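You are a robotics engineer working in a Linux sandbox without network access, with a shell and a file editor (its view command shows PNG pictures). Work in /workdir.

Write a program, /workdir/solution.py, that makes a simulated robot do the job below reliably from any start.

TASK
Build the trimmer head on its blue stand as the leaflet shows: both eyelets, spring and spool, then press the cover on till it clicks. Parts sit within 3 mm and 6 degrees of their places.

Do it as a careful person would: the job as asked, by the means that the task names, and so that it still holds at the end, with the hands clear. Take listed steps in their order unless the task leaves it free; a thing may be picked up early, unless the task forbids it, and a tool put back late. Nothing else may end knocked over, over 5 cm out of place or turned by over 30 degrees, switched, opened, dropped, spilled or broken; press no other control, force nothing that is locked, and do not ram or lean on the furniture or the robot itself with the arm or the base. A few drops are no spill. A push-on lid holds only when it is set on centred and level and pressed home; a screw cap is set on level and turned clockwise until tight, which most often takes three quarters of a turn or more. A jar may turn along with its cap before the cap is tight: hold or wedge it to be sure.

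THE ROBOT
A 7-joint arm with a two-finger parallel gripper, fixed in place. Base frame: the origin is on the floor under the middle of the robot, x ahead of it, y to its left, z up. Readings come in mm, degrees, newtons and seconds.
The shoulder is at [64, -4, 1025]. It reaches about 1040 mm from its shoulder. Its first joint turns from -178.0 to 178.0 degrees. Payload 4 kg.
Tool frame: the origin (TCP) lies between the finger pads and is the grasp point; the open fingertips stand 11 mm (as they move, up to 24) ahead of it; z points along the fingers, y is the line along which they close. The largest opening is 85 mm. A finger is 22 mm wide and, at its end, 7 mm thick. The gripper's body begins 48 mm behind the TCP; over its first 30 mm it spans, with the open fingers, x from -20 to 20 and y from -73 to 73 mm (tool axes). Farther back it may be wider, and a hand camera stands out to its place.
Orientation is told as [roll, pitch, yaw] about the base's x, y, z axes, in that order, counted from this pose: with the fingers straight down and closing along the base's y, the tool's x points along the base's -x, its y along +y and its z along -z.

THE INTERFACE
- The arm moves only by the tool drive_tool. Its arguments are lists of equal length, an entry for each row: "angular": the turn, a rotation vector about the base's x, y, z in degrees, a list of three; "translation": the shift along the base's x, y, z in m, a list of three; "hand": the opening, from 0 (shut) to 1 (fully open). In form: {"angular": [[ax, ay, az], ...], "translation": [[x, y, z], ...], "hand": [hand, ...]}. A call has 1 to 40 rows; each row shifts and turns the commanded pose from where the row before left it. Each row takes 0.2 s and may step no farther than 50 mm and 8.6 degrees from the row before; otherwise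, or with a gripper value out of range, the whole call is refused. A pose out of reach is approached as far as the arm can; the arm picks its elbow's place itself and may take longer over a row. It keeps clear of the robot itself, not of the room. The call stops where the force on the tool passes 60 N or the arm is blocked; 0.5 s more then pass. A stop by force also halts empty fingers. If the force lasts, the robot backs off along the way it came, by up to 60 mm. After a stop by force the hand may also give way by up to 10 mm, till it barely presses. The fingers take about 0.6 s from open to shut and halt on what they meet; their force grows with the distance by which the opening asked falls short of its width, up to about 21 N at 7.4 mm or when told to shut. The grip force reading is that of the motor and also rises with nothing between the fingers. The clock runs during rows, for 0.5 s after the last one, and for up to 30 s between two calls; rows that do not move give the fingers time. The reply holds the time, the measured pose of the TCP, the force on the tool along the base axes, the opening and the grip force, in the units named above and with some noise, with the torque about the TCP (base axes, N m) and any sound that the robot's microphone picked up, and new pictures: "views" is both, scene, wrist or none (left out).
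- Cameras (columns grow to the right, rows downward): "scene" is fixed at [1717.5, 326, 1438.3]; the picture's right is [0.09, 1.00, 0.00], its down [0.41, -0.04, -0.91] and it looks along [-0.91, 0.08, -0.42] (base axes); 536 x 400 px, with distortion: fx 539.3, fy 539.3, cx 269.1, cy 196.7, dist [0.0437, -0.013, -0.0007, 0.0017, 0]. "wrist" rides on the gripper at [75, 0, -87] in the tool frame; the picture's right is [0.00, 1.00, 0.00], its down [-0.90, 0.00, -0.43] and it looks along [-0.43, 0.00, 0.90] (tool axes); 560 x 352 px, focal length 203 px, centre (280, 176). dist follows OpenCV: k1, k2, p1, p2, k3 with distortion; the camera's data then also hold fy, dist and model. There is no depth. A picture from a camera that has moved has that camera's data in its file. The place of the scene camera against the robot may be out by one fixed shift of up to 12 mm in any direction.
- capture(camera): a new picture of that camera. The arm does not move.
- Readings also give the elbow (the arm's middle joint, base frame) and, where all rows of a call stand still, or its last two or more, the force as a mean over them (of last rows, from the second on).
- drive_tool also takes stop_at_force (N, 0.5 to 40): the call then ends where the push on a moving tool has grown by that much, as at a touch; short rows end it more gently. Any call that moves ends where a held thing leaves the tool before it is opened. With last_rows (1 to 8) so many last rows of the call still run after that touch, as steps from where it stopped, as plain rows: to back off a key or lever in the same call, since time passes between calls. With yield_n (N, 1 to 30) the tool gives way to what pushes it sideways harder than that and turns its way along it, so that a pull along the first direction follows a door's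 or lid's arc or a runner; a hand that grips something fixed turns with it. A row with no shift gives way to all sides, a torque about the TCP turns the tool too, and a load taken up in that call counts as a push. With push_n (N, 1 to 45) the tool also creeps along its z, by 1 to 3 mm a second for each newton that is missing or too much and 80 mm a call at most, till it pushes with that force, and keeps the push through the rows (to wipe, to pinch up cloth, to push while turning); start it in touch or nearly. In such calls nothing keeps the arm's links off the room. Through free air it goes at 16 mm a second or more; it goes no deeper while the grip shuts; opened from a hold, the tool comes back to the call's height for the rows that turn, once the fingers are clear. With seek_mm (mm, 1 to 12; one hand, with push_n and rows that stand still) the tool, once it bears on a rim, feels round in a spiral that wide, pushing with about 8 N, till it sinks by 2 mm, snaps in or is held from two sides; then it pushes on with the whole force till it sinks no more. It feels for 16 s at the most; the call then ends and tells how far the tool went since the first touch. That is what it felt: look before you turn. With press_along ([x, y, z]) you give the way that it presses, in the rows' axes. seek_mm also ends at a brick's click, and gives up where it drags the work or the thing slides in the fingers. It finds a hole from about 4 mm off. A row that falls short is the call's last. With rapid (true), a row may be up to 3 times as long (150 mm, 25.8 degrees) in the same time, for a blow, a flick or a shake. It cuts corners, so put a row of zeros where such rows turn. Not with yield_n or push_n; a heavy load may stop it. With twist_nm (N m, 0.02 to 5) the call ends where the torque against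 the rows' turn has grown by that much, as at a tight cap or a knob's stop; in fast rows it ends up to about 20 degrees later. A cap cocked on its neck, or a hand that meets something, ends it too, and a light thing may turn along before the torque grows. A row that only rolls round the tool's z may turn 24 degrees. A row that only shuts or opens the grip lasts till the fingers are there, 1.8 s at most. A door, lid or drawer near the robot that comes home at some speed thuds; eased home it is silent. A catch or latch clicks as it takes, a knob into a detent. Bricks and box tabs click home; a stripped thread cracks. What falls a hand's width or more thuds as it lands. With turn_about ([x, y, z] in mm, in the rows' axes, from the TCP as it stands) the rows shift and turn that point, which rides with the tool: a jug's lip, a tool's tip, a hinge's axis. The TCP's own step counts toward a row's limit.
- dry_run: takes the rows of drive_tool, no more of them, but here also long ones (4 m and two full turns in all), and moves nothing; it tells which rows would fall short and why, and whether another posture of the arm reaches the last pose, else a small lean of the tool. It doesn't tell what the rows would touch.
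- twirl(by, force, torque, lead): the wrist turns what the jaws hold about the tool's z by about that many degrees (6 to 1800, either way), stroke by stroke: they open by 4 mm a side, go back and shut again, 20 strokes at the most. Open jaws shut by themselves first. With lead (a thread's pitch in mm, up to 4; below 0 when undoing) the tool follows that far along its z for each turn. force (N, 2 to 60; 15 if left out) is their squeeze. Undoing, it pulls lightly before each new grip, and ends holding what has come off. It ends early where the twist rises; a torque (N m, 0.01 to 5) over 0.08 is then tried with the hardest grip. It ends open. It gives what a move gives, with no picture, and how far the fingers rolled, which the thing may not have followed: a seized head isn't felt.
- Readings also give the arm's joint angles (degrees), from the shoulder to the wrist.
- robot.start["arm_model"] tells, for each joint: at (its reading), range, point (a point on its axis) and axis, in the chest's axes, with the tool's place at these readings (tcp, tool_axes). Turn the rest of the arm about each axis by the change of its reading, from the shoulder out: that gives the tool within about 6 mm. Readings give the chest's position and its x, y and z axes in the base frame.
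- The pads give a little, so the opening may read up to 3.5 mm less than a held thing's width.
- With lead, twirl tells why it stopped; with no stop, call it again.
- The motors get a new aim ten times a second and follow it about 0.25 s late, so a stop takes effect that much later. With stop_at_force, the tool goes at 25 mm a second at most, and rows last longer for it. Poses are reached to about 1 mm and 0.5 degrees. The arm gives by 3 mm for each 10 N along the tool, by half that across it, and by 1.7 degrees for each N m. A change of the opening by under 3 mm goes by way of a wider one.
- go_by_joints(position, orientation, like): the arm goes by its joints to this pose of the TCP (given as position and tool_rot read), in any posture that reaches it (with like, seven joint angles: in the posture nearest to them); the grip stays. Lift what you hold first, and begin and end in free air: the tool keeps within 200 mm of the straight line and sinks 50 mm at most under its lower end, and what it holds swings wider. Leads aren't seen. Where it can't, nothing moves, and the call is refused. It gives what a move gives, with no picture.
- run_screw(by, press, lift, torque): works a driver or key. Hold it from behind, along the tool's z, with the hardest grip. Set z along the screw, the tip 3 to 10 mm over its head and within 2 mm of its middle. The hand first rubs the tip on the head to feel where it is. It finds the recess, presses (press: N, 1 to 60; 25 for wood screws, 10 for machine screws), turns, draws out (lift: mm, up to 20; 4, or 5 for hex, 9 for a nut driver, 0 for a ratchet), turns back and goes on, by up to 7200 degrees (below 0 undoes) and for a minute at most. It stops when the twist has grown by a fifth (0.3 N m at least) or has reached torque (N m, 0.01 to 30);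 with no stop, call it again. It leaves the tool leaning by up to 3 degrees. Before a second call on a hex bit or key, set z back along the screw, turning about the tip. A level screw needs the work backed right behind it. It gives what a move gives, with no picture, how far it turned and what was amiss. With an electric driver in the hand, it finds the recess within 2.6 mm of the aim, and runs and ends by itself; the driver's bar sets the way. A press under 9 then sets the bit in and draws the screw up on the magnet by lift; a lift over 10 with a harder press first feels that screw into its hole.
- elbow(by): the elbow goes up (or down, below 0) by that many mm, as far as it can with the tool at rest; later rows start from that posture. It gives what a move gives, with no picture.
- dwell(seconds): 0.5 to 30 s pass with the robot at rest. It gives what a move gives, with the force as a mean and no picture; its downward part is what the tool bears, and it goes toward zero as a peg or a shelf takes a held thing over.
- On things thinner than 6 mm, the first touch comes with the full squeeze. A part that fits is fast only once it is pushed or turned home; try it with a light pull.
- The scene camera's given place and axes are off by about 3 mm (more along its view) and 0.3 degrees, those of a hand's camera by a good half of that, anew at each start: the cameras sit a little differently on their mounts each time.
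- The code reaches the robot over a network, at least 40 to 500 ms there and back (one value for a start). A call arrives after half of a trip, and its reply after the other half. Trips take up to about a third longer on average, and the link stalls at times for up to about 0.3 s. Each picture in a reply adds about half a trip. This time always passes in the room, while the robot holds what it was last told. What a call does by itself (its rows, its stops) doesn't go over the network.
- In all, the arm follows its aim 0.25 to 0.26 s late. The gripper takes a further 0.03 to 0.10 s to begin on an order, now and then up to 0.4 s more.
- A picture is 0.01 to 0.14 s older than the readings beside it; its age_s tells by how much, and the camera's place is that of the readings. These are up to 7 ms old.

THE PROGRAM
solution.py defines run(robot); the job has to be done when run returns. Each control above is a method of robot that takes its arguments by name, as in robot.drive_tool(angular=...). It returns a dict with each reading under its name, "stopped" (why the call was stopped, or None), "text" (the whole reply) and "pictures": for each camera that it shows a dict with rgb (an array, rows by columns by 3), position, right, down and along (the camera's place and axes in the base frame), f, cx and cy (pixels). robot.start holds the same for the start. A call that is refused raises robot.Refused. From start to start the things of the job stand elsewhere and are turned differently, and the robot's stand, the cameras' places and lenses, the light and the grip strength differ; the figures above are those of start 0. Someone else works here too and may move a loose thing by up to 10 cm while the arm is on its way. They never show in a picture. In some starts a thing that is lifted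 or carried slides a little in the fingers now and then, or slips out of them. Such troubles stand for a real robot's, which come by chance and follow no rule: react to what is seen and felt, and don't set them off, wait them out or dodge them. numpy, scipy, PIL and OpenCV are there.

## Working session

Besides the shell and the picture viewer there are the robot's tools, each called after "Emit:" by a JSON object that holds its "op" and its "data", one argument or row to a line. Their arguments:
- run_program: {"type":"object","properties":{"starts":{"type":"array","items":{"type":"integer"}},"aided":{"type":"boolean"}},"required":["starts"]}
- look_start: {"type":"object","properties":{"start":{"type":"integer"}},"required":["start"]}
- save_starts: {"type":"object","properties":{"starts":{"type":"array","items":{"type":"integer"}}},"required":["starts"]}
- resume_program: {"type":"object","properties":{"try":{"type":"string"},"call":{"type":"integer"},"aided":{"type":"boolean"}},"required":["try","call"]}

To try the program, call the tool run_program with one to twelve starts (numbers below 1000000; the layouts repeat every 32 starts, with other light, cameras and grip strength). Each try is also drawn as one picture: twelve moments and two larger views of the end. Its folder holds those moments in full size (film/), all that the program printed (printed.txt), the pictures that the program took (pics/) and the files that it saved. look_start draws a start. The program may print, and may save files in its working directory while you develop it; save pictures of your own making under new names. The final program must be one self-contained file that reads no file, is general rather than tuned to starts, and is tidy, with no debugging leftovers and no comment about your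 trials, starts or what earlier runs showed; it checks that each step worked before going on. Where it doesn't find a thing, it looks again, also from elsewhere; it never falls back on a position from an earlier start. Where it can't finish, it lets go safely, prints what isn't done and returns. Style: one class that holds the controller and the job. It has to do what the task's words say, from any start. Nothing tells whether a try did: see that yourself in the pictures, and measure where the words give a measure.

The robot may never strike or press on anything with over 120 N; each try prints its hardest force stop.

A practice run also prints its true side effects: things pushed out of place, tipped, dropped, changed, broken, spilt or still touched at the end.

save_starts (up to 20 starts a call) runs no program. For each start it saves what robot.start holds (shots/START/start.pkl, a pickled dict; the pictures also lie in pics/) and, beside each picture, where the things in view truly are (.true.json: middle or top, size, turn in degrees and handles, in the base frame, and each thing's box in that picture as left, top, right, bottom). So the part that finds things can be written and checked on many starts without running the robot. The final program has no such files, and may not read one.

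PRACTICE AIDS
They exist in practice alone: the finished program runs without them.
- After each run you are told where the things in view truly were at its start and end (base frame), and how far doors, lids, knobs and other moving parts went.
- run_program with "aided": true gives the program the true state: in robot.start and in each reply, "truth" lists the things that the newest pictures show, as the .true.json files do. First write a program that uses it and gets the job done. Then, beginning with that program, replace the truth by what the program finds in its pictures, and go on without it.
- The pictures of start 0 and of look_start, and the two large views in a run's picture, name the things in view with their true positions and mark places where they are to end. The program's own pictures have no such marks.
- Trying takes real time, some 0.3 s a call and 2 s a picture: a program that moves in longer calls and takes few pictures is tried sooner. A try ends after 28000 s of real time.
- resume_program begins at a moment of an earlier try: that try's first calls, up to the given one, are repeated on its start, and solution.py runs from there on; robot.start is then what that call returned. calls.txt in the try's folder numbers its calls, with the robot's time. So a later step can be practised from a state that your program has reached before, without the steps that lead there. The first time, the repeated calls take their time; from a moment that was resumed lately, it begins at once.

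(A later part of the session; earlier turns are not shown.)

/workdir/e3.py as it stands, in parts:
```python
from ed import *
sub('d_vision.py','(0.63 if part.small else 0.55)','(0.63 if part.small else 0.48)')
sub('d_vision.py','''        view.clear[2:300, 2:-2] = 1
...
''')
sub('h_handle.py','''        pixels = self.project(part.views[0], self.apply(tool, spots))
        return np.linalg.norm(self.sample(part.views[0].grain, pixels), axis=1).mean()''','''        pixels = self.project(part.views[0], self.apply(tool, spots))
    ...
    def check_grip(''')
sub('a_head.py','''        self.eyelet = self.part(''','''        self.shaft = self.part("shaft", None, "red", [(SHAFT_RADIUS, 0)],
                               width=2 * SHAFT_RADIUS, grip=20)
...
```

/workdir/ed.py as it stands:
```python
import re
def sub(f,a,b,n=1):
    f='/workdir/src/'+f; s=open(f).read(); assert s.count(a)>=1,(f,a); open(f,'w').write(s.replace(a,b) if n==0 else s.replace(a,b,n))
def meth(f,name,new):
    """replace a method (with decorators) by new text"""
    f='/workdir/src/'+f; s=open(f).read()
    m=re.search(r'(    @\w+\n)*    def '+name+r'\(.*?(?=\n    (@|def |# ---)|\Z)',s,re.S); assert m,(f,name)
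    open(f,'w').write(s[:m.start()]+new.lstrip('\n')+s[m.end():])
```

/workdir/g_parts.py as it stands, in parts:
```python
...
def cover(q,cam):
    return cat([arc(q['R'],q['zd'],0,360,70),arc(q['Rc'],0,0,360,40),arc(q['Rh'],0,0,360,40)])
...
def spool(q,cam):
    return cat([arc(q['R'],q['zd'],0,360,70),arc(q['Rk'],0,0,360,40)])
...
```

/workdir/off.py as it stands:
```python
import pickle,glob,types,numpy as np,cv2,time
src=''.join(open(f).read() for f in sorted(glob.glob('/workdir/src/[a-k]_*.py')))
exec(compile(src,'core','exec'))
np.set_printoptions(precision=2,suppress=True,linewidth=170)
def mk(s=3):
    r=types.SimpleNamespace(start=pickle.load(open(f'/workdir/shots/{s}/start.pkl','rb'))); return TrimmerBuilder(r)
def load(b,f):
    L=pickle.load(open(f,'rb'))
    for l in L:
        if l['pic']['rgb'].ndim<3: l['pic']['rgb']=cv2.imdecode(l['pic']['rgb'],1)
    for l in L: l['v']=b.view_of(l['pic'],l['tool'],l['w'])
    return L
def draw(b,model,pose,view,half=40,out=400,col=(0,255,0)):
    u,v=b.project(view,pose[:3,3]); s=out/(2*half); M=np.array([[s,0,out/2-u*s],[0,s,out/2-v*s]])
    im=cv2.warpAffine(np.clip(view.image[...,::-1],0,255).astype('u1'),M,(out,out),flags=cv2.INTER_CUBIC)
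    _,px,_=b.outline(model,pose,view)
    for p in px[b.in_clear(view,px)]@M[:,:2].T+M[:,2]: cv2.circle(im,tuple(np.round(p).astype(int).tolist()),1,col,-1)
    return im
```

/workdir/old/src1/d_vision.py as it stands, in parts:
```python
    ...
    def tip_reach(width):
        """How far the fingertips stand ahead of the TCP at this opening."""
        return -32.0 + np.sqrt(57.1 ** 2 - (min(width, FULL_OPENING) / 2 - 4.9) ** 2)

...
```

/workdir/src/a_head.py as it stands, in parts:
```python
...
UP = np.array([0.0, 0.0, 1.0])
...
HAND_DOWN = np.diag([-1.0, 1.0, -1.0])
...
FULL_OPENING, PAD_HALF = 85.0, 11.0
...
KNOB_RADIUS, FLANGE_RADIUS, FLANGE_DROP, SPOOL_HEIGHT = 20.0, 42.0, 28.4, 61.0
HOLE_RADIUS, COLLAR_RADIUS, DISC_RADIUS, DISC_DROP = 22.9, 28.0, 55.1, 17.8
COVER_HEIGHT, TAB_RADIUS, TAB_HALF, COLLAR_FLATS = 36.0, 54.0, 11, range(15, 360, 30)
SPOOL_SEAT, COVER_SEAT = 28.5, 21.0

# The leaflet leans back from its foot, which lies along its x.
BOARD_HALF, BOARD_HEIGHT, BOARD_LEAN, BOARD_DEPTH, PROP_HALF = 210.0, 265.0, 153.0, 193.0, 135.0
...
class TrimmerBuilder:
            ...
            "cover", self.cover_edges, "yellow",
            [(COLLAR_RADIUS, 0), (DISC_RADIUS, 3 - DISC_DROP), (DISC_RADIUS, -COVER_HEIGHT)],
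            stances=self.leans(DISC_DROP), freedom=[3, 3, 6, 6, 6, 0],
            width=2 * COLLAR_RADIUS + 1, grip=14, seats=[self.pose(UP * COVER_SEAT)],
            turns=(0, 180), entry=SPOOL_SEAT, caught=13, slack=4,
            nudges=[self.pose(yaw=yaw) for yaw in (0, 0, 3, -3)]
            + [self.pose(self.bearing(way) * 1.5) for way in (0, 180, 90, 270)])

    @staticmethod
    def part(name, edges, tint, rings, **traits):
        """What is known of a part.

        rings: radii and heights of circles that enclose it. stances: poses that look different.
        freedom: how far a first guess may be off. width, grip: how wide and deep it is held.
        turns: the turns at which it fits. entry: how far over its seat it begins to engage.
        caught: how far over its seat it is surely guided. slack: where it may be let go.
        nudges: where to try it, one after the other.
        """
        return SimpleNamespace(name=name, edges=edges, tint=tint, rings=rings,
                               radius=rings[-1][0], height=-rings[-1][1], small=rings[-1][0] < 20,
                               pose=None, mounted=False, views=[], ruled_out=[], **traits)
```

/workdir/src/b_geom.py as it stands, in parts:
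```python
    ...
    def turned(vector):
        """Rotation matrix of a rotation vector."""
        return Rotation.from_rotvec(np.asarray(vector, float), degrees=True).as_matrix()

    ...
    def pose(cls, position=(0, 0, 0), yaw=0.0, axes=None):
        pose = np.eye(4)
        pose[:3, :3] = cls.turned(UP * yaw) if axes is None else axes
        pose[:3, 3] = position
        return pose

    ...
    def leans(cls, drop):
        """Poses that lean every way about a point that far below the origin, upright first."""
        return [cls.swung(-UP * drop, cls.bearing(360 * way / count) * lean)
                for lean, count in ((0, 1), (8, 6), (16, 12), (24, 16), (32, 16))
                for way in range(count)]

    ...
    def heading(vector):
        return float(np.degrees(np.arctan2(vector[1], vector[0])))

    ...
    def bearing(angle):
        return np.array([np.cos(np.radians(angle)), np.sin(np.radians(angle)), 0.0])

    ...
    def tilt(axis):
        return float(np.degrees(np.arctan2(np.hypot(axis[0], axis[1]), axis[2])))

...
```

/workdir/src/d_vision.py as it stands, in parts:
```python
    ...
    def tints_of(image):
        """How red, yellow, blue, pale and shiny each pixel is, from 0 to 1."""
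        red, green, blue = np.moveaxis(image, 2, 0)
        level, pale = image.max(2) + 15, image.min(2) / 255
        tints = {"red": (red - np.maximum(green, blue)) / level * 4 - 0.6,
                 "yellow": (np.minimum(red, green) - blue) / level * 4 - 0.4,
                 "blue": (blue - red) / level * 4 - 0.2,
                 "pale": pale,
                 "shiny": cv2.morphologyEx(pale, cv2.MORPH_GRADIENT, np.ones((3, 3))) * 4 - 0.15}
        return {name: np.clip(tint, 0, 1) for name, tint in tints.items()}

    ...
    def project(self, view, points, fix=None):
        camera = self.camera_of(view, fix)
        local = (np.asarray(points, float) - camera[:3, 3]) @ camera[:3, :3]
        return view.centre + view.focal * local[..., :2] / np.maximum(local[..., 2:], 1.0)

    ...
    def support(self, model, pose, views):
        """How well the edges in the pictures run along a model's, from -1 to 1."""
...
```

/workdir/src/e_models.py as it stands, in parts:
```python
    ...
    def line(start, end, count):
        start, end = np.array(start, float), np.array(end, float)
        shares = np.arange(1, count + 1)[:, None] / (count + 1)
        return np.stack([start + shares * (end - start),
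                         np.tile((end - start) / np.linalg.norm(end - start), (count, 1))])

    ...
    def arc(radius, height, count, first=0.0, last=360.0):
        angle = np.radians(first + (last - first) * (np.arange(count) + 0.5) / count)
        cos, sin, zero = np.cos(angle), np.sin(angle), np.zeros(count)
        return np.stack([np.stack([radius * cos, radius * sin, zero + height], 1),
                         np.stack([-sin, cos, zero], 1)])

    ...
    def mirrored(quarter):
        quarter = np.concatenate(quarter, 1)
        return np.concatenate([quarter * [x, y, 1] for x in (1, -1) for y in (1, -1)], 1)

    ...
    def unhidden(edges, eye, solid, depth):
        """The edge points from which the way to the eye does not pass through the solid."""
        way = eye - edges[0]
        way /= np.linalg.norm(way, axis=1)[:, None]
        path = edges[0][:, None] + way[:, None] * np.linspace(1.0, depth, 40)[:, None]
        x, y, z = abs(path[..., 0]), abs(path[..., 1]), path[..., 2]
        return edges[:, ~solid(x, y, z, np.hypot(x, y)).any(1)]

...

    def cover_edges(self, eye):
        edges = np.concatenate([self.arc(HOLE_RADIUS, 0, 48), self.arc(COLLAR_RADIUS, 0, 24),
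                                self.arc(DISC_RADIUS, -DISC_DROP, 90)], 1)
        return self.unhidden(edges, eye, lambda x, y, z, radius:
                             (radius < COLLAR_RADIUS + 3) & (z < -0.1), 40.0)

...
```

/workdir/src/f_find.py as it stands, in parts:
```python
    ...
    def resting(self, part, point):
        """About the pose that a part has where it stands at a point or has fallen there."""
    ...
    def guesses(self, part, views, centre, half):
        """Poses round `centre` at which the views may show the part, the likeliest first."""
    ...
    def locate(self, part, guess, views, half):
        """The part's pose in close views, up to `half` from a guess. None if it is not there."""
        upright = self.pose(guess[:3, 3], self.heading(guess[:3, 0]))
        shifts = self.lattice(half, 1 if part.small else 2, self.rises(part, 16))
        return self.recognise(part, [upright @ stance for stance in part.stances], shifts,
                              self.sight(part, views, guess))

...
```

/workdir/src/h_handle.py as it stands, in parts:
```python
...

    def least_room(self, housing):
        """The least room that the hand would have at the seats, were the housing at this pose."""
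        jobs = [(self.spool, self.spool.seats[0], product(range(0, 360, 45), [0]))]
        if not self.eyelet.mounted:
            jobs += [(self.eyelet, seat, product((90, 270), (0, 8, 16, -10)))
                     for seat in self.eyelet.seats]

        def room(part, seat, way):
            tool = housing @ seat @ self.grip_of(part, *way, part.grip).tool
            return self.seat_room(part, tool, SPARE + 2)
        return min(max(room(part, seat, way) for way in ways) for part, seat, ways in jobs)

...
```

```bash
cd /workdir && rm -rf old/src5 && cp -r src old/src5 && cat > e1.py <<'E'
from ed import *
sub('a_head.py','''SPOOL_SEAT, COVER_SEAT = 28.5, 21.0
''','''SPOOL_SEAT, COVER_SEAT = 28.5, 21.0
DRUM_HALF, BORE_RADIUS, TAB_LENGTH = 16.3, 12.0, 15.0
''')
sub('a_head.py','''
    @staticmethod
    def part(''','''
        # A dropped spool may lie on its side, a dropped cover on its collar. These have their
        # origin in the middle of the drum and of the disc.
        self.spool.overturned = self.part(
            "spool", self.lying_spool_edges, "orange", [(48, 46), (48, -38)],
            stances=[self.pose(yaw=yaw) @ self.pose(axes=self.turned([0, pitch, 0]))
                     for pitch in (0, -12, 12, -24, 24, -36) for yaw in range(0, 360, 12)],
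            freedom=[4, 4, 4, 6, 6, 6], width=2 * DRUM_HALF, grip=17, seats=[self.pose(UP * 20)],
            holds=self.drum_holds(), up=self.turned([0, LYING_TILT, 0]) @ UP, falls_from=45)
        self.cover.overturned = self.part(
            "cover", self.upturned_cover_edges, "yellow",
            [(DISC_RADIUS, TAB_LENGTH), (DISC_RADIUS, TAB_LENGTH - COVER_HEIGHT)],
            stances=[lean @ self.pose(yaw=yaw)
                     for lean in self.leans(0)[:19] for yaw in range(0, 180, 10)],
            freedom=[3, 3, 6, 6, 6, 6], width=DISC_RADIUS - HOLE_RADIUS, grip=25,
            seats=[self.pose(UP * 15)], holds=self.disc_holds(), up=-UP, falls_from=68)

    @staticmethod
    def part(''')
sub('a_head.py','''DRUM_HALF, BORE_RADIUS, TAB_LENGTH = 16.3, 12.0, 15.0''','''DRUM_HALF, BORE_RADIUS, TAB_LENGTH, LYING_TILT = 16.3, 12.0, 15.0, 122.0''')
sub('a_head.py','''pose=None, mounted=False, views=[], ruled_out=[], **traits)''','''pose=None, mounted=False, handled=False, overturned=None,
                               views=[], ruled_out=[], **traits)''')
sub('d_vision.py','''        return {name: np.clip(tint''','''        tints["orange"] = np.minimum(tints["red"], tints["yellow"] * 2)
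        return {name: np.clip(tint''')
sub('d_vision.py','''How red, yellow, blue''','''How red, orange, yellow, blue''')
sub('e_models.py','''    def cover_edges(self, eye):''','''    def lying_spool_edges(self, eye):
        axes, top = self.turned([0, LYING_TILT, 0]), DRUM_HALF + FLANGE_DROP
        eye = eye @ axes
        edges = [self.arc(FLANGE_RADIUS, z, 48) for z in (DRUM_HALF, -DRUM_HALF)]
        edges += [self.arc(BORE_RADIUS, -DRUM_HALF, 20), self.arc(KNOB_RADIUS + 1, top, 30)]
        for side in (82, -82):
            flank = self.bearing(self.heading(eye) + side)
            edges += [self.line(flank * radius + UP * low, flank * radius + UP * high, 8)
                      for radius, low, high in ((KNOB_RADIUS + 1.5, DRUM_HALF, top),
                                                (FLANGE_RADIUS - 2, -DRUM_HALF, DRUM_HALF))]

        def solid(_x, _y, z, radius):
            drum = (radius < FLANGE_RADIUS - 2.5) & (abs(z) < DRUM_HALF - 0.1)
            return drum | ((radius < KNOB_RADIUS + 0.5) & (z > 0) & (z < top - 0.1))
        return self.unhidden(np.concatenate(edges, 1), eye, solid, 90.0) @ axes.T

    def upturned_cover_edges(self, eye):
        quarter = [self.arc(DISC_RADIUS, 0, 16, 0, 75), self.arc(HOLE_RADIUS, 0, 12, 0, 90),
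                   self.arc(HOLE_RADIUS, TAB_LENGTH - COVER_HEIGHT, 6, 0, 90)]
        inner, outer = TAB_RADIUS - 3, TAB_RADIUS + 3
        quarter += [self.line((0, y, TAB_LENGTH), (10, y, TAB_LENGTH), 3) for y in (inner, outer)]
        quarter.append(self.line((10, inner, TAB_LENGTH), (10, outer, TAB_LENGTH), 2))
        return self.unhidden(self.mirrored(quarter), eye, lambda x, y, z, radius:
                             (radius > HOLE_RADIUS + 0.1) & (z < -0.1), 40.0)

    def cover_edges(self, eye):''')
sub('h_handle.py','''    def least_room(self, housing):''','''    def drum_holds(self):
        """Tool poses across the flanges of a lying spool, each with its misfit in degrees."""
        holds = []
        for around, misfit, flip in product(range(-60, 61, 15), (0, 10, 20), (0, 180)):
            tip = self.pose(axes=self.turned([0, LYING_TILT, 0]) @ self.turned(UP * around)) \\
                @ self.pose((misfit / 3 - KNOB_RADIUS - 5, 0, 0),
                            axes=self.turned([0, -90 - misfit, 0]))
            holds.append((tip @ self.pose(axes=self.turned(UP * (flip + 90)) @ HAND_DOWN)
                          @ self.pose(-UP * self.tip_reach(2 * DRUM_HALF)), misfit))
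        return holds

    def disc_holds(self):
        """Tool poses on an upturned cover, one finger in its hole and one on a tab, no misfit."""
        holds, middle = [], (DISC_RADIUS + HOLE_RADIUS) / 2
        for side, turn, slant in product((1, -1), (0, 180), (-55, -45, -35, 35, 45, 55)):
            axes = self.turned(UP * turn) @ HAND_DOWN @ self.turned([0, slant, 0])
            corner = axes @ [PAD_HALF * np.sign(slant), 0, self.tip_reach(33)]
            holds.append((self.pose((0, side * middle, -9) - corner, axes=axes), 0))
        return holds

    def least_room(self, housing):''')
E
python e1.py; cat > t.py <<'E'
from off import *
ims=[]
for s,name in((1,'spool'),(2,'spool'),(6,'spool'),(8,'spool'),(4,'cover'),(9,'cover')):
    b=mk(s); L=load(b,f'runs/019_start{s}/log.pkl'); part=getattr(b,name); F=part.overturned
    l=L[-1]; b.bench=l['bench']; b.board=l['board']; b.camera_fix=l['fix']; b.housing.pose=l['poses']['housing']
    if name=='cover': b.spool.pose=l['poses']['spool']
    else: b.cover.pose=l['poses']['cover']
    idx=[i for i,l in enumerate(L) if l['name'].endswith('survey')]; 
    g=np.split(idx,np.flatnonzero(np.diff(idx)>1)+1)[2 if name=='cover' else 1]
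    T=[t for i in g for t in L[i]['truth'] if name in t['name']][0]; c=np.array(T['centre'])
    t0=time.time(); G=b.guesses(F,[L[i]['v'] for i in g],b.housing.pose[:3,3],400)
    print(s,name,T['tilt'],c,[(x[:3,3]-c).round() for x in G[:3]],'%.0fs'%(time.time()-t0))
    C=[]
    for l in L[g[0]:]:
        tt=[t for t in l['truth'] if name in t['name']]
        if not tt or np.linalg.norm(tt[0]['centre']-c)>3: continue
        d=np.linalg.norm(l['v'].camera[:3,3]-c); px=b.project(l['v'],c)
        if 80<px[0]<480 and 40<px[1]<220: C.append((d,l['v']))
    C.sort(key=lambda x:x[0]); V=[C[0][1]]+[v for d,v in C if np.linalg.norm(v.camera[:3,3]-C[0][1].camera[:3,3])>40][:1]
    t0=time.time(); P=b.locate(F,G[0],V,16); U=b.locate(part,b.resting(part,G[0][:3,3]),V,16)
    print('   dist',round(C[0][0]),P is not None and (P[:3,3]-c,round(b.tilt(P[:3,:3]@F.up)),round(b.support(F.edges,P,V),2)),U is not None and round(b.support(part.edges,U,V),2),'%.0fs'%(time.time()-t0))
    ims.append(draw(b,F.edges,P if P is not None else G[0],V[0],half=203*75/C[0][0],out=400))
cv2.imwrite('v/a.png',np.vstack([np.hstack(ims[:3]),np.hstack(ims[3:])]))
E
python t.py
```

```text
1 spool 140 [438. 294. 835.] [array([-6.,  3.,  1.]), array([-5.,  3.,  1.])] 3s
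   dist 200 (array([-7.13,  4.76, 10.57]), 143, np.float64(0.68)) False 20s
2 spool 121 [504. 279. 836.] [array([-12.,   5.,   8.])] 1s
   dist 224 (array([-11.75,   5.17,   5.99]), 123, np.float64(0.71)) False 15s
6 spool 12 [398. 286. 921.] [] 3sTraceback (most recent call last):
  File "/workdir/t.py", line 20, in <module>
    t0=time.time(); P=b.locate(F,G[0],V,16); U=b.locate(part,b.resting(part,G[0][:3,3]),V,16)
                                 ~^^^
IndexError: list index out of range
```

View /workdir/v/a.png

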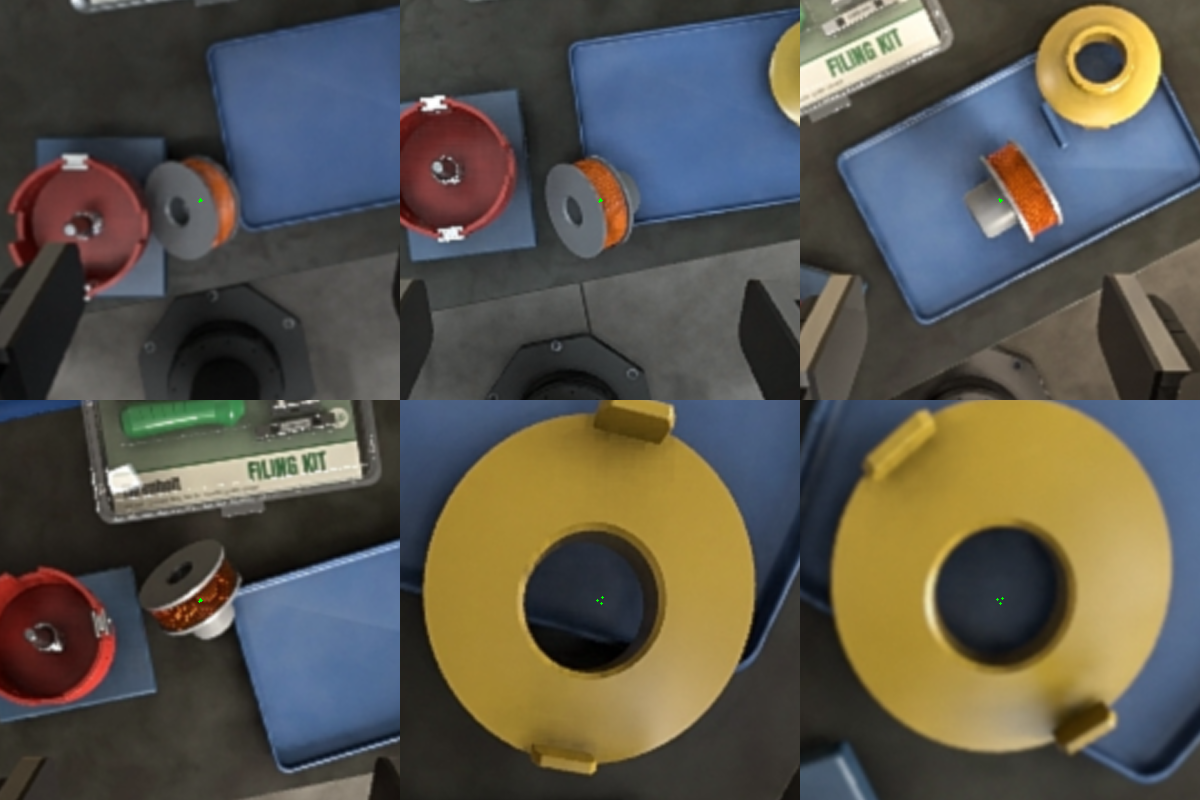

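```bash
cd /workdir && ls && wc -l src/* && diff -rq src old/src5
```

```text
base.py
build.sh
ds.pkl
e1.py
e2.py
e3.py
ed.py
g_house.py
g_parts.py
geo.py
ins.py
lay.pkl
lay.py
mkds.py
mont.py
mv.py
o1
o2
off.py
old
pics
runs
sb.sh
shots
sl.py
solution.py
sp.pkl
src
start0
t.py
t1.py
t10.py
t11.py
t2.py
t3.py
t4.py
t5.py
t6.py
t7.py
t8.py
t9.py
tr.sh
v
  129 src/a_head.py
   68 src/b_geom.py
  114 src/c_motion.py
  188 src/d_vision.py
   96 src/dev.py
  110 src/e_models.py
   74 src/exp1.py
   22 src/exp2.py
   25 src/exp3.py
   24 src/exp4.py
   14 src/exp5.py
    9 src/exp6.py
  286 src/f_find.py
  130 src/g_plan.py
  298 src/h_handle.py
  110 src/i_job.py
    4 src/run.py
 1701 total
Files src/a_head.py and old/src5/a_head.py differ
Files src/d_vision.py and old/src5/d_vision.py differ
Files src/e_models.py and old/src5/e_models.py differ
Files src/h_handle.py and old/src5/h_handle.py differ
```

```bash
cd /workdir && cat src/a_head.py src/b_geom.py src/c_motion.py
```

```text
"""Builds the trimmer head on its stand: both eyelets, spring, spool, then the cover.

Lengths are in mm and angles in degrees; a pose is a 4 x 4 matrix in the base frame.
Things are found by laying edge models over pictures from the wrist camera.
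"""
import re
from itertools import product
from types import SimpleNamespace

import cv2
import numpy as np
from scipy.spatial.transform import Rotation

UP = np.array([0.0, 0.0, 1.0])

# The arm and its hand.
HAND_DOWN = np.diag([-1.0, 1.0, -1.0])
CAMERA_IN_TOOL = np.array([75.0, 0.0, -87.0])
FULL_OPENING, PAD_HALF = 85.0, 11.0
UPPER_ARM, FOREARM, HAND_LENGTH, WRIST_REACH = 420.8, 314.4, 309.5, 729.0
SPARE, PUSH_GIVE = 4.0, 11.0

# Housing: origin in the middle of its rim, eyelet slots on x, cover notches on y.
RIM_HEIGHT, RIM_INNER, RIM_OUTER, HOUSING_DEPTH = 82.0, 50.0, 54.0, 37.0
SLOT_HALF, SLOT_DEPTH, POST_END, NOTCH_ANGLE = 6.6, 18.0, 13.0, 76.4
SLOT_RADIUS, SHAFT_RADIUS, SHAFT_TOP = 52.0, 6.0, 11.0
BASE_SIZE = np.array([150.0, 120.0, 10.0])

# The loose parts have their origin in the middle of their top.
EYELET_SIZE, WEB_SIZE = np.array([10.0, 20.0, 18.0]), np.array([5.0, 12.0])
SPRING_RADIUS, SPRING_HEIGHT, WIRE = 10.7, 22.0, 1.5
KNOB_RADIUS, FLANGE_RADIUS, FLANGE_DROP, SPOOL_HEIGHT = 20.0, 42.0, 28.4, 61.0
HOLE_RADIUS, COLLAR_RADIUS, DISC_RADIUS, DISC_DROP = 22.9, 28.0, 55.1, 17.8
COVER_HEIGHT, TAB_RADIUS, TAB_HALF, COLLAR_FLATS = 36.0, 54.0, 11, range(15, 360, 30)
SPOOL_SEAT, COVER_SEAT = 28.5, 21.0
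DRUM_HALF, BORE_RADIUS, TAB_LENGTH, LYING_TILT = 16.3, 12.0, 15.0, 122.0

# The leaflet leans back from its foot, which lies along its x.
BOARD_HALF, BOARD_HEIGHT, BOARD_LEAN, BOARD_DEPTH, PROP_HALF = 210.0, 265.0, 153.0, 193.0, 135.0

# Other things on the bench are low; a part is lifted over them before it is carried.
TRAY_HEIGHT, CLUTTER_HEIGHT, LIFT, HOVER = 11.5, 26.0, 38.0, 24.0


class TrimmerBuilder:
    """Holds the arm's controller, the vision and the job."""

    def __init__(self, robot):
        self.robot = robot
        self.reading = robot.start
        joints = np.array(robot.start["arm_model"]["point"])
        self.shoulder = robot.start["chest position"] + np.append(joints[0, :2], joints[1, 2])
        self.opening = FULL_OPENING
        self.camera_fix = np.zeros(6)
        self.hand_shapes = {}
        self.bench = self.board = self.held = self.in_hand = None
        self.sync_aim()
        self.far_views, self.near_views, self.surveys, self.blocked = [], [], 0, []
        self.slid = np.zeros(3)
        self.picked_at, self.latched, self.slot_side = None, False, self.bearing(0)

        self.housing = self.part(
            "housing", self.housing_edges, "red", [(RIM_OUTER, 0), (RIM_OUTER, -HOUSING_DEPTH)],
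            stances=[self.pose(yaw=yaw) for yaw in sorted(range(-90, 90, 6), key=abs)],
            freedom=[3, 3, 5, 0, 0, 4])
        self.shaft = self.part("shaft", None, "red", [(SHAFT_RADIUS, 0)],
                               width=2 * SHAFT_RADIUS, grip=20)
        self.eyelet = self.part(
            "eyelet", self.eyelet_edges, "shiny", [(11.2, 0), (11.2, -EYELET_SIZE[2])],
            stances=[self.pose(yaw=yaw) for yaw in range(0, 180, 10)],
            freedom=[2, 2, 2, 0, 0, 5], width=EYELET_SIZE[0], grip=11,
            seats=[self.pose((side * SLOT_RADIUS, 0, 0)) for side in (1, -1)],
            turns=(0, 180), entry=SLOT_DEPTH, caught=SLOT_DEPTH - 1, slack=8,
            nudges=[self.pose((x, y, 0)) for x, y in
                    ((0, 0), (0, 1), (0, -1), (0.8, 0), (-0.8, 0), (0, 2.2), (0, -2.2))])
        around = [self.pose()] + [self.pose(self.bearing(a) * 2.5) for a in (0, 180, 90, 270)]
        self.spring = self.part(
            "spring", self.spring_edges, "shiny",
            [(SPRING_RADIUS, 0), (SPRING_RADIUS, -SPRING_HEIGHT)],
            stances=[self.pose()], freedom=[2, 2, 0, 0, 0, 0], width=2 * SPRING_RADIUS, grip=16,
            seats=[self.pose(UP * (SPRING_HEIGHT - HOUSING_DEPTH))],
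            turns=range(0, 360, 15), entry=HOUSING_DEPTH + SHAFT_TOP, caught=40, slack=12,
            nudges=around)
        self.spool = self.part(
            "spool", self.spool_edges, "pale",
            [(KNOB_RADIUS + 1.5, 0), (FLANGE_RADIUS, -FLANGE_DROP), (FLANGE_RADIUS, -SPOOL_HEIGHT)],
            stances=self.leans(FLANGE_DROP), freedom=[3, 3, 4, 5, 5, 0],
            width=2 * KNOB_RADIUS + 2, grip=23, seats=[self.pose(UP * SPOOL_SEAT)],
            turns=range(0, 360, 15), entry=SPOOL_HEIGHT + SHAFT_TOP - SPOOL_SEAT,
            caught=15, slack=15, nudges=around)
        self.cover = self.part(
            "cover", self.cover_edges, "yellow",
            [(COLLAR_RADIUS, 0), (DISC_RADIUS, 3 - DISC_DROP), (DISC_RADIUS, -COVER_HEIGHT)],
            stances=self.leans(DISC_DROP), freedom=[3, 3, 6, 6, 6, 0],
            width=2 * COLLAR_RADIUS + 1, grip=14, seats=[self.pose(UP * COVER_SEAT)],
            turns=(0, 180), entry=SPOOL_SEAT, caught=13, slack=4,
            nudges=[self.pose(yaw=yaw) for yaw in (0, 0, 3, -3)]
            + [self.pose(self.bearing(way) * 1.5) for way in (0, 180, 90, 270)])

        # A dropped spool may lie on its side, a dropped cover on its collar. These have their
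        # origin in the middle of the drum and of the disc.
        self.spool.overturned = self.part(
            "spool", self.lying_spool_edges, "orange", [(48, 46), (48, -38)],
            stances=[self.pose(yaw=yaw) @ self.pose(axes=self.turned([0, pitch, 0]))
                     for pitch in (0, -12, 12, -24, 24, -36) for yaw in range(0, 360, 12)],
            freedom=[4, 4, 4, 6, 6, 6], width=2 * DRUM_HALF, grip=17, seats=[self.pose(UP * 20)],
            holds=self.drum_holds(), up=self.turned([0, LYING_TILT, 0]) @ UP, falls_from=45)
        self.cover.overturned = self.part(
            "cover", self.upturned_cover_edges, "yellow",
            [(DISC_RADIUS, TAB_LENGTH), (DISC_RADIUS, TAB_LENGTH - COVER_HEIGHT)],
            stances=[lean @ self.pose(yaw=yaw)
                     for lean in self.leans(0)[:19] for yaw in range(0, 180, 10)],
            freedom=[3, 3, 6, 6, 6, 6], width=DISC_RADIUS - HOLE_RADIUS, grip=25,
            seats=[self.pose(UP * 15)], holds=self.disc_holds(), up=-UP, falls_from=68)

    @staticmethod
    def part(name, edges, tint, rings, **traits):
        """What is known of a part.

        rings: radii and heights of circles that enclose it. stances: poses that look different.
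        freedom: how far a first guess may be off. width, grip: how wide and deep it is held.
        turns: the turns at which it fits. entry: how far over its seat it begins to engage.
        caught: how far over its seat it is surely guided. slack: where it may be let go.
        nudges: where to try it, one after the other.
        """
        return SimpleNamespace(name=name, edges=edges, tint=tint, rings=rings,
                               radius=rings[-1][0], height=-rings[-1][1], small=rings[-1][0] < 20,
                               pose=None, mounted=False, handled=False, overturned=None,
                               views=[], ruled_out=[], **traits)

    # -------------------------------------------------------------- geometry

    @staticmethod
    def turned(vector):
        """Rotation matrix of a rotation vector."""
        return Rotation.from_rotvec(np.asarray(vector, float), degrees=True).as_matrix()

    @staticmethod
    def turn_between(start, end):
        return Rotation.from_matrix(end[:3, :3] @ start[:3, :3].T).as_rotvec(degrees=True)

    @classmethod
    def pose(cls, position=(0, 0, 0), yaw=0.0, axes=None):
        pose = np.eye(4)
        pose[:3, :3] = cls.turned(UP * yaw) if axes is None else axes
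        pose[:3, 3] = position
        return pose

    @classmethod
    def raised(cls, pose, by):
        return cls.pose(UP * by) @ pose

    @classmethod
    def swung(cls, pivot, turn):
        """The motion that turns things about a point."""
        return cls.pose(pivot, axes=cls.turned(turn)) @ cls.pose(-pivot)

    @classmethod
    def leans(cls, drop):
        """Poses that lean every way about a point that far below the origin, upright first."""
        return [cls.swung(-UP * drop, cls.bearing(360 * way / count) * lean)
                for lean, count in ((0, 1), (8, 6), (16, 12), (24, 16), (32, 16))
                for way in range(count)]

    @staticmethod
    def apply(pose, points):
        return np.asarray(points, float) @ pose[:3, :3].T + pose[:3, 3]

    @staticmethod
    def heading(vector):
        return float(np.degrees(np.arctan2(vector[1], vector[0])))

    @staticmethod
    def bearing(angle):
        return np.array([np.cos(np.radians(angle)), np.sin(np.radians(angle)), 0.0])

    @staticmethod
    def wrapped(angle, period=360.0):
        return (angle + period / 2) % period - period / 2

    @staticmethod
    def tilt(axis):
        return float(np.degrees(np.arctan2(np.hypot(axis[0], axis[1]), axis[2])))

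    @staticmethod
    def apart(one, other):
        """Distance between two points as seen from above."""
        return np.linalg.norm((np.asarray(one) - other)[..., :2], axis=-1)

    @staticmethod
    def lattice(half, step, heights=(0.0,)):
        """Points of a square grid round the origin."""
        ticks = np.arange(-(half // step), half // step + 1) * float(step)
        return np.stack(np.meshgrid(ticks, ticks, heights, indexing="ij"), -1).reshape(-1, 3)

    def azimuth(self, point):
        return self.heading(point - self.shoulder)

    # ---------------------------------------------------------------- motion

    @property
    def tool(self):
        axes = Rotation.from_euler("xyz", self.reading["tool_rot"], degrees=True).as_matrix()
        return self.pose(self.reading["position"], axes=axes @ HAND_DOWN)

    @property
    def width(self):
        return float(self.reading["gripper_width"])

    def station(self, tool, last_joint=0.0):
        """A tool pose as position, yaw and lean; the yaw counts the last joint's whole turns."""
        lean = self.bearing(self.heading(tool[:3, 2]) - 90) * self.tilt(-tool[:3, 2])
        yaw = self.heading(self.turned(-lean) @ -tool[:3, 0])
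        near = self.azimuth(tool[:3, 3]) - 180 + last_joint
        return np.concatenate([tool[:3, 3], [near + self.wrapped(yaw - near)], lean])

    def tool_at(self, station):
        return self.pose(station[:3], axes=self.turned(station[4:])
                         @ self.turned(UP * station[3]) @ HAND_DOWN)

    def leaning(self, point, yaw, lean):
        """The hand at a point, turned by yaw, its fingers leant away from the shoulder."""
        return self.tool_at(np.r_[point, yaw, self.bearing(self.azimuth(point) - 90) * lean])

    def between(self, start, end, step):
        """Tool poses along the straight way from one station to another."""
        change = end - start
        count = max(np.linalg.norm(change[:3]) / step,
                    (abs(change[3]) + np.linalg.norm(change[4:])) / 8)
        return [self.tool_at(start + share * change)
                for share in np.linspace(0, 1, int(np.ceil(count)) + 1)]

    def sync_aim(self):
        """Takes the measured pose as the commanded one."""
        self.aim = self.station(self.tool, self.reading["joint angles"][6])

    def drive(self, station=None, step=35.0, rest=0, **options):
        """Goes straight to a station and stands for `rest` rows. False if it was stopped."""
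        station = self.aim if station is None else station
        poses = self.between(self.aim, station, step)
        poses += poses[-1:] * max(rest, len(poses) == 1)
        shifts = [((b - a)[:3, 3] / 1000).tolist() for a, b in zip(poses, poses[1:])]
        turns = [self.turn_between(a, b).round(6).tolist() for a, b in zip(poses, poses[1:])]
        for first in range(0, len(shifts), 40):
            rows = slice(first, first + 40)
            self.reading = self.robot.drive_tool(
                angular=turns[rows], translation=shifts[rows],
                hand=[self.opening / FULL_OPENING] * len(shifts[rows]), **options)
            self.listen()
            stopped = self.reading["stopped"] or "out of reach" in self.reading["text"]
            if self.held and self.width < 0.6 * self.held.width:
                self.lose_part()
            if stopped:
                self.sync_aim()
                return False
        self.aim = station
        return True

    def listen(self):
        """Follows the cover's latch by its sounds: it snaps home and pops off."""
        for sound in re.findall(r"\b(snap|click|pop)\b", self.reading["text"]):
            self.latched = self.spool.mounted and sound != "pop"

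    def lose_part(self):
        """Notes where the held part has fallen and opens the empty fingers."""
        part, self.held, self.housing.views = self.held, None, []
        part.pose = self.resting(part, self.tool[:3, 3])
        self.sync_aim()
        self.set_opening(FULL_OPENING)
        raise RuntimeError(f"the {part.name} slipped out of the fingers")

    def shift(self, by, turn=(0, 0, 0), **options):
        return self.drive(self.aim + np.r_[by, turn[2], turn[0], turn[1], 0], **options)

    def lower(self, by, force, step=2.5):
        """Goes down gently. False if something pushed back that hard on the way."""
        return self.shift(-UP * by, step=step, stop_at_force=force)

    def settle(self, goal, tolerance=0.4):
        """Nudges the aim till the fingertips are where the goal pose has them, or touch."""
        for _ in range(8):
            miss = self.apply(goal - self.tool, UP * 30)
            turn = self.turn_between(self.tool, goal)
            if np.linalg.norm(miss * [1, 1, 0.4]) < tolerance and abs(turn).max() < 1 \
                    or np.linalg.norm(self.reading["ft_force"]) > 7:
                return
            self.shift(miss * (1 if np.linalg.norm(miss) > 3 else 0.7),
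                       turn * (1 if abs(turn).max() > 2 else 0.5), step=10, rest=2)

    def straighten(self):
        """Brings an elbow that has swung aside back up; else joint 1 may run into its end."""
        if abs(self.reading["joint angles"][2]) < 20:
            return
        for _ in range(10):
            if self.drive(self.overhead(self.aim, self.shoulder[2] + 120)):
                break
        for turn in (0, 20, -20, 40):
            azimuth = float(np.clip(self.azimuth(self.aim[:3]), -15, 45) + turn)
            try:
                self.reading = self.robot.go_by_joints(
                    position=(self.shoulder + self.bearing(azimuth) * 440 + UP * 120).tolist(),
                    orientation=[0, 0, self.wrapped(azimuth - 180)],
                    like=[azimuth, 20, 0, 70, 0, 90, 0])
            except self.robot.Refused:
                continue
            self.sync_aim()
            return

    def set_opening(self, opening):
        self.opening = float(np.clip(opening, 0.0, FULL_OPENING))
        self.drive(rest=2)
```

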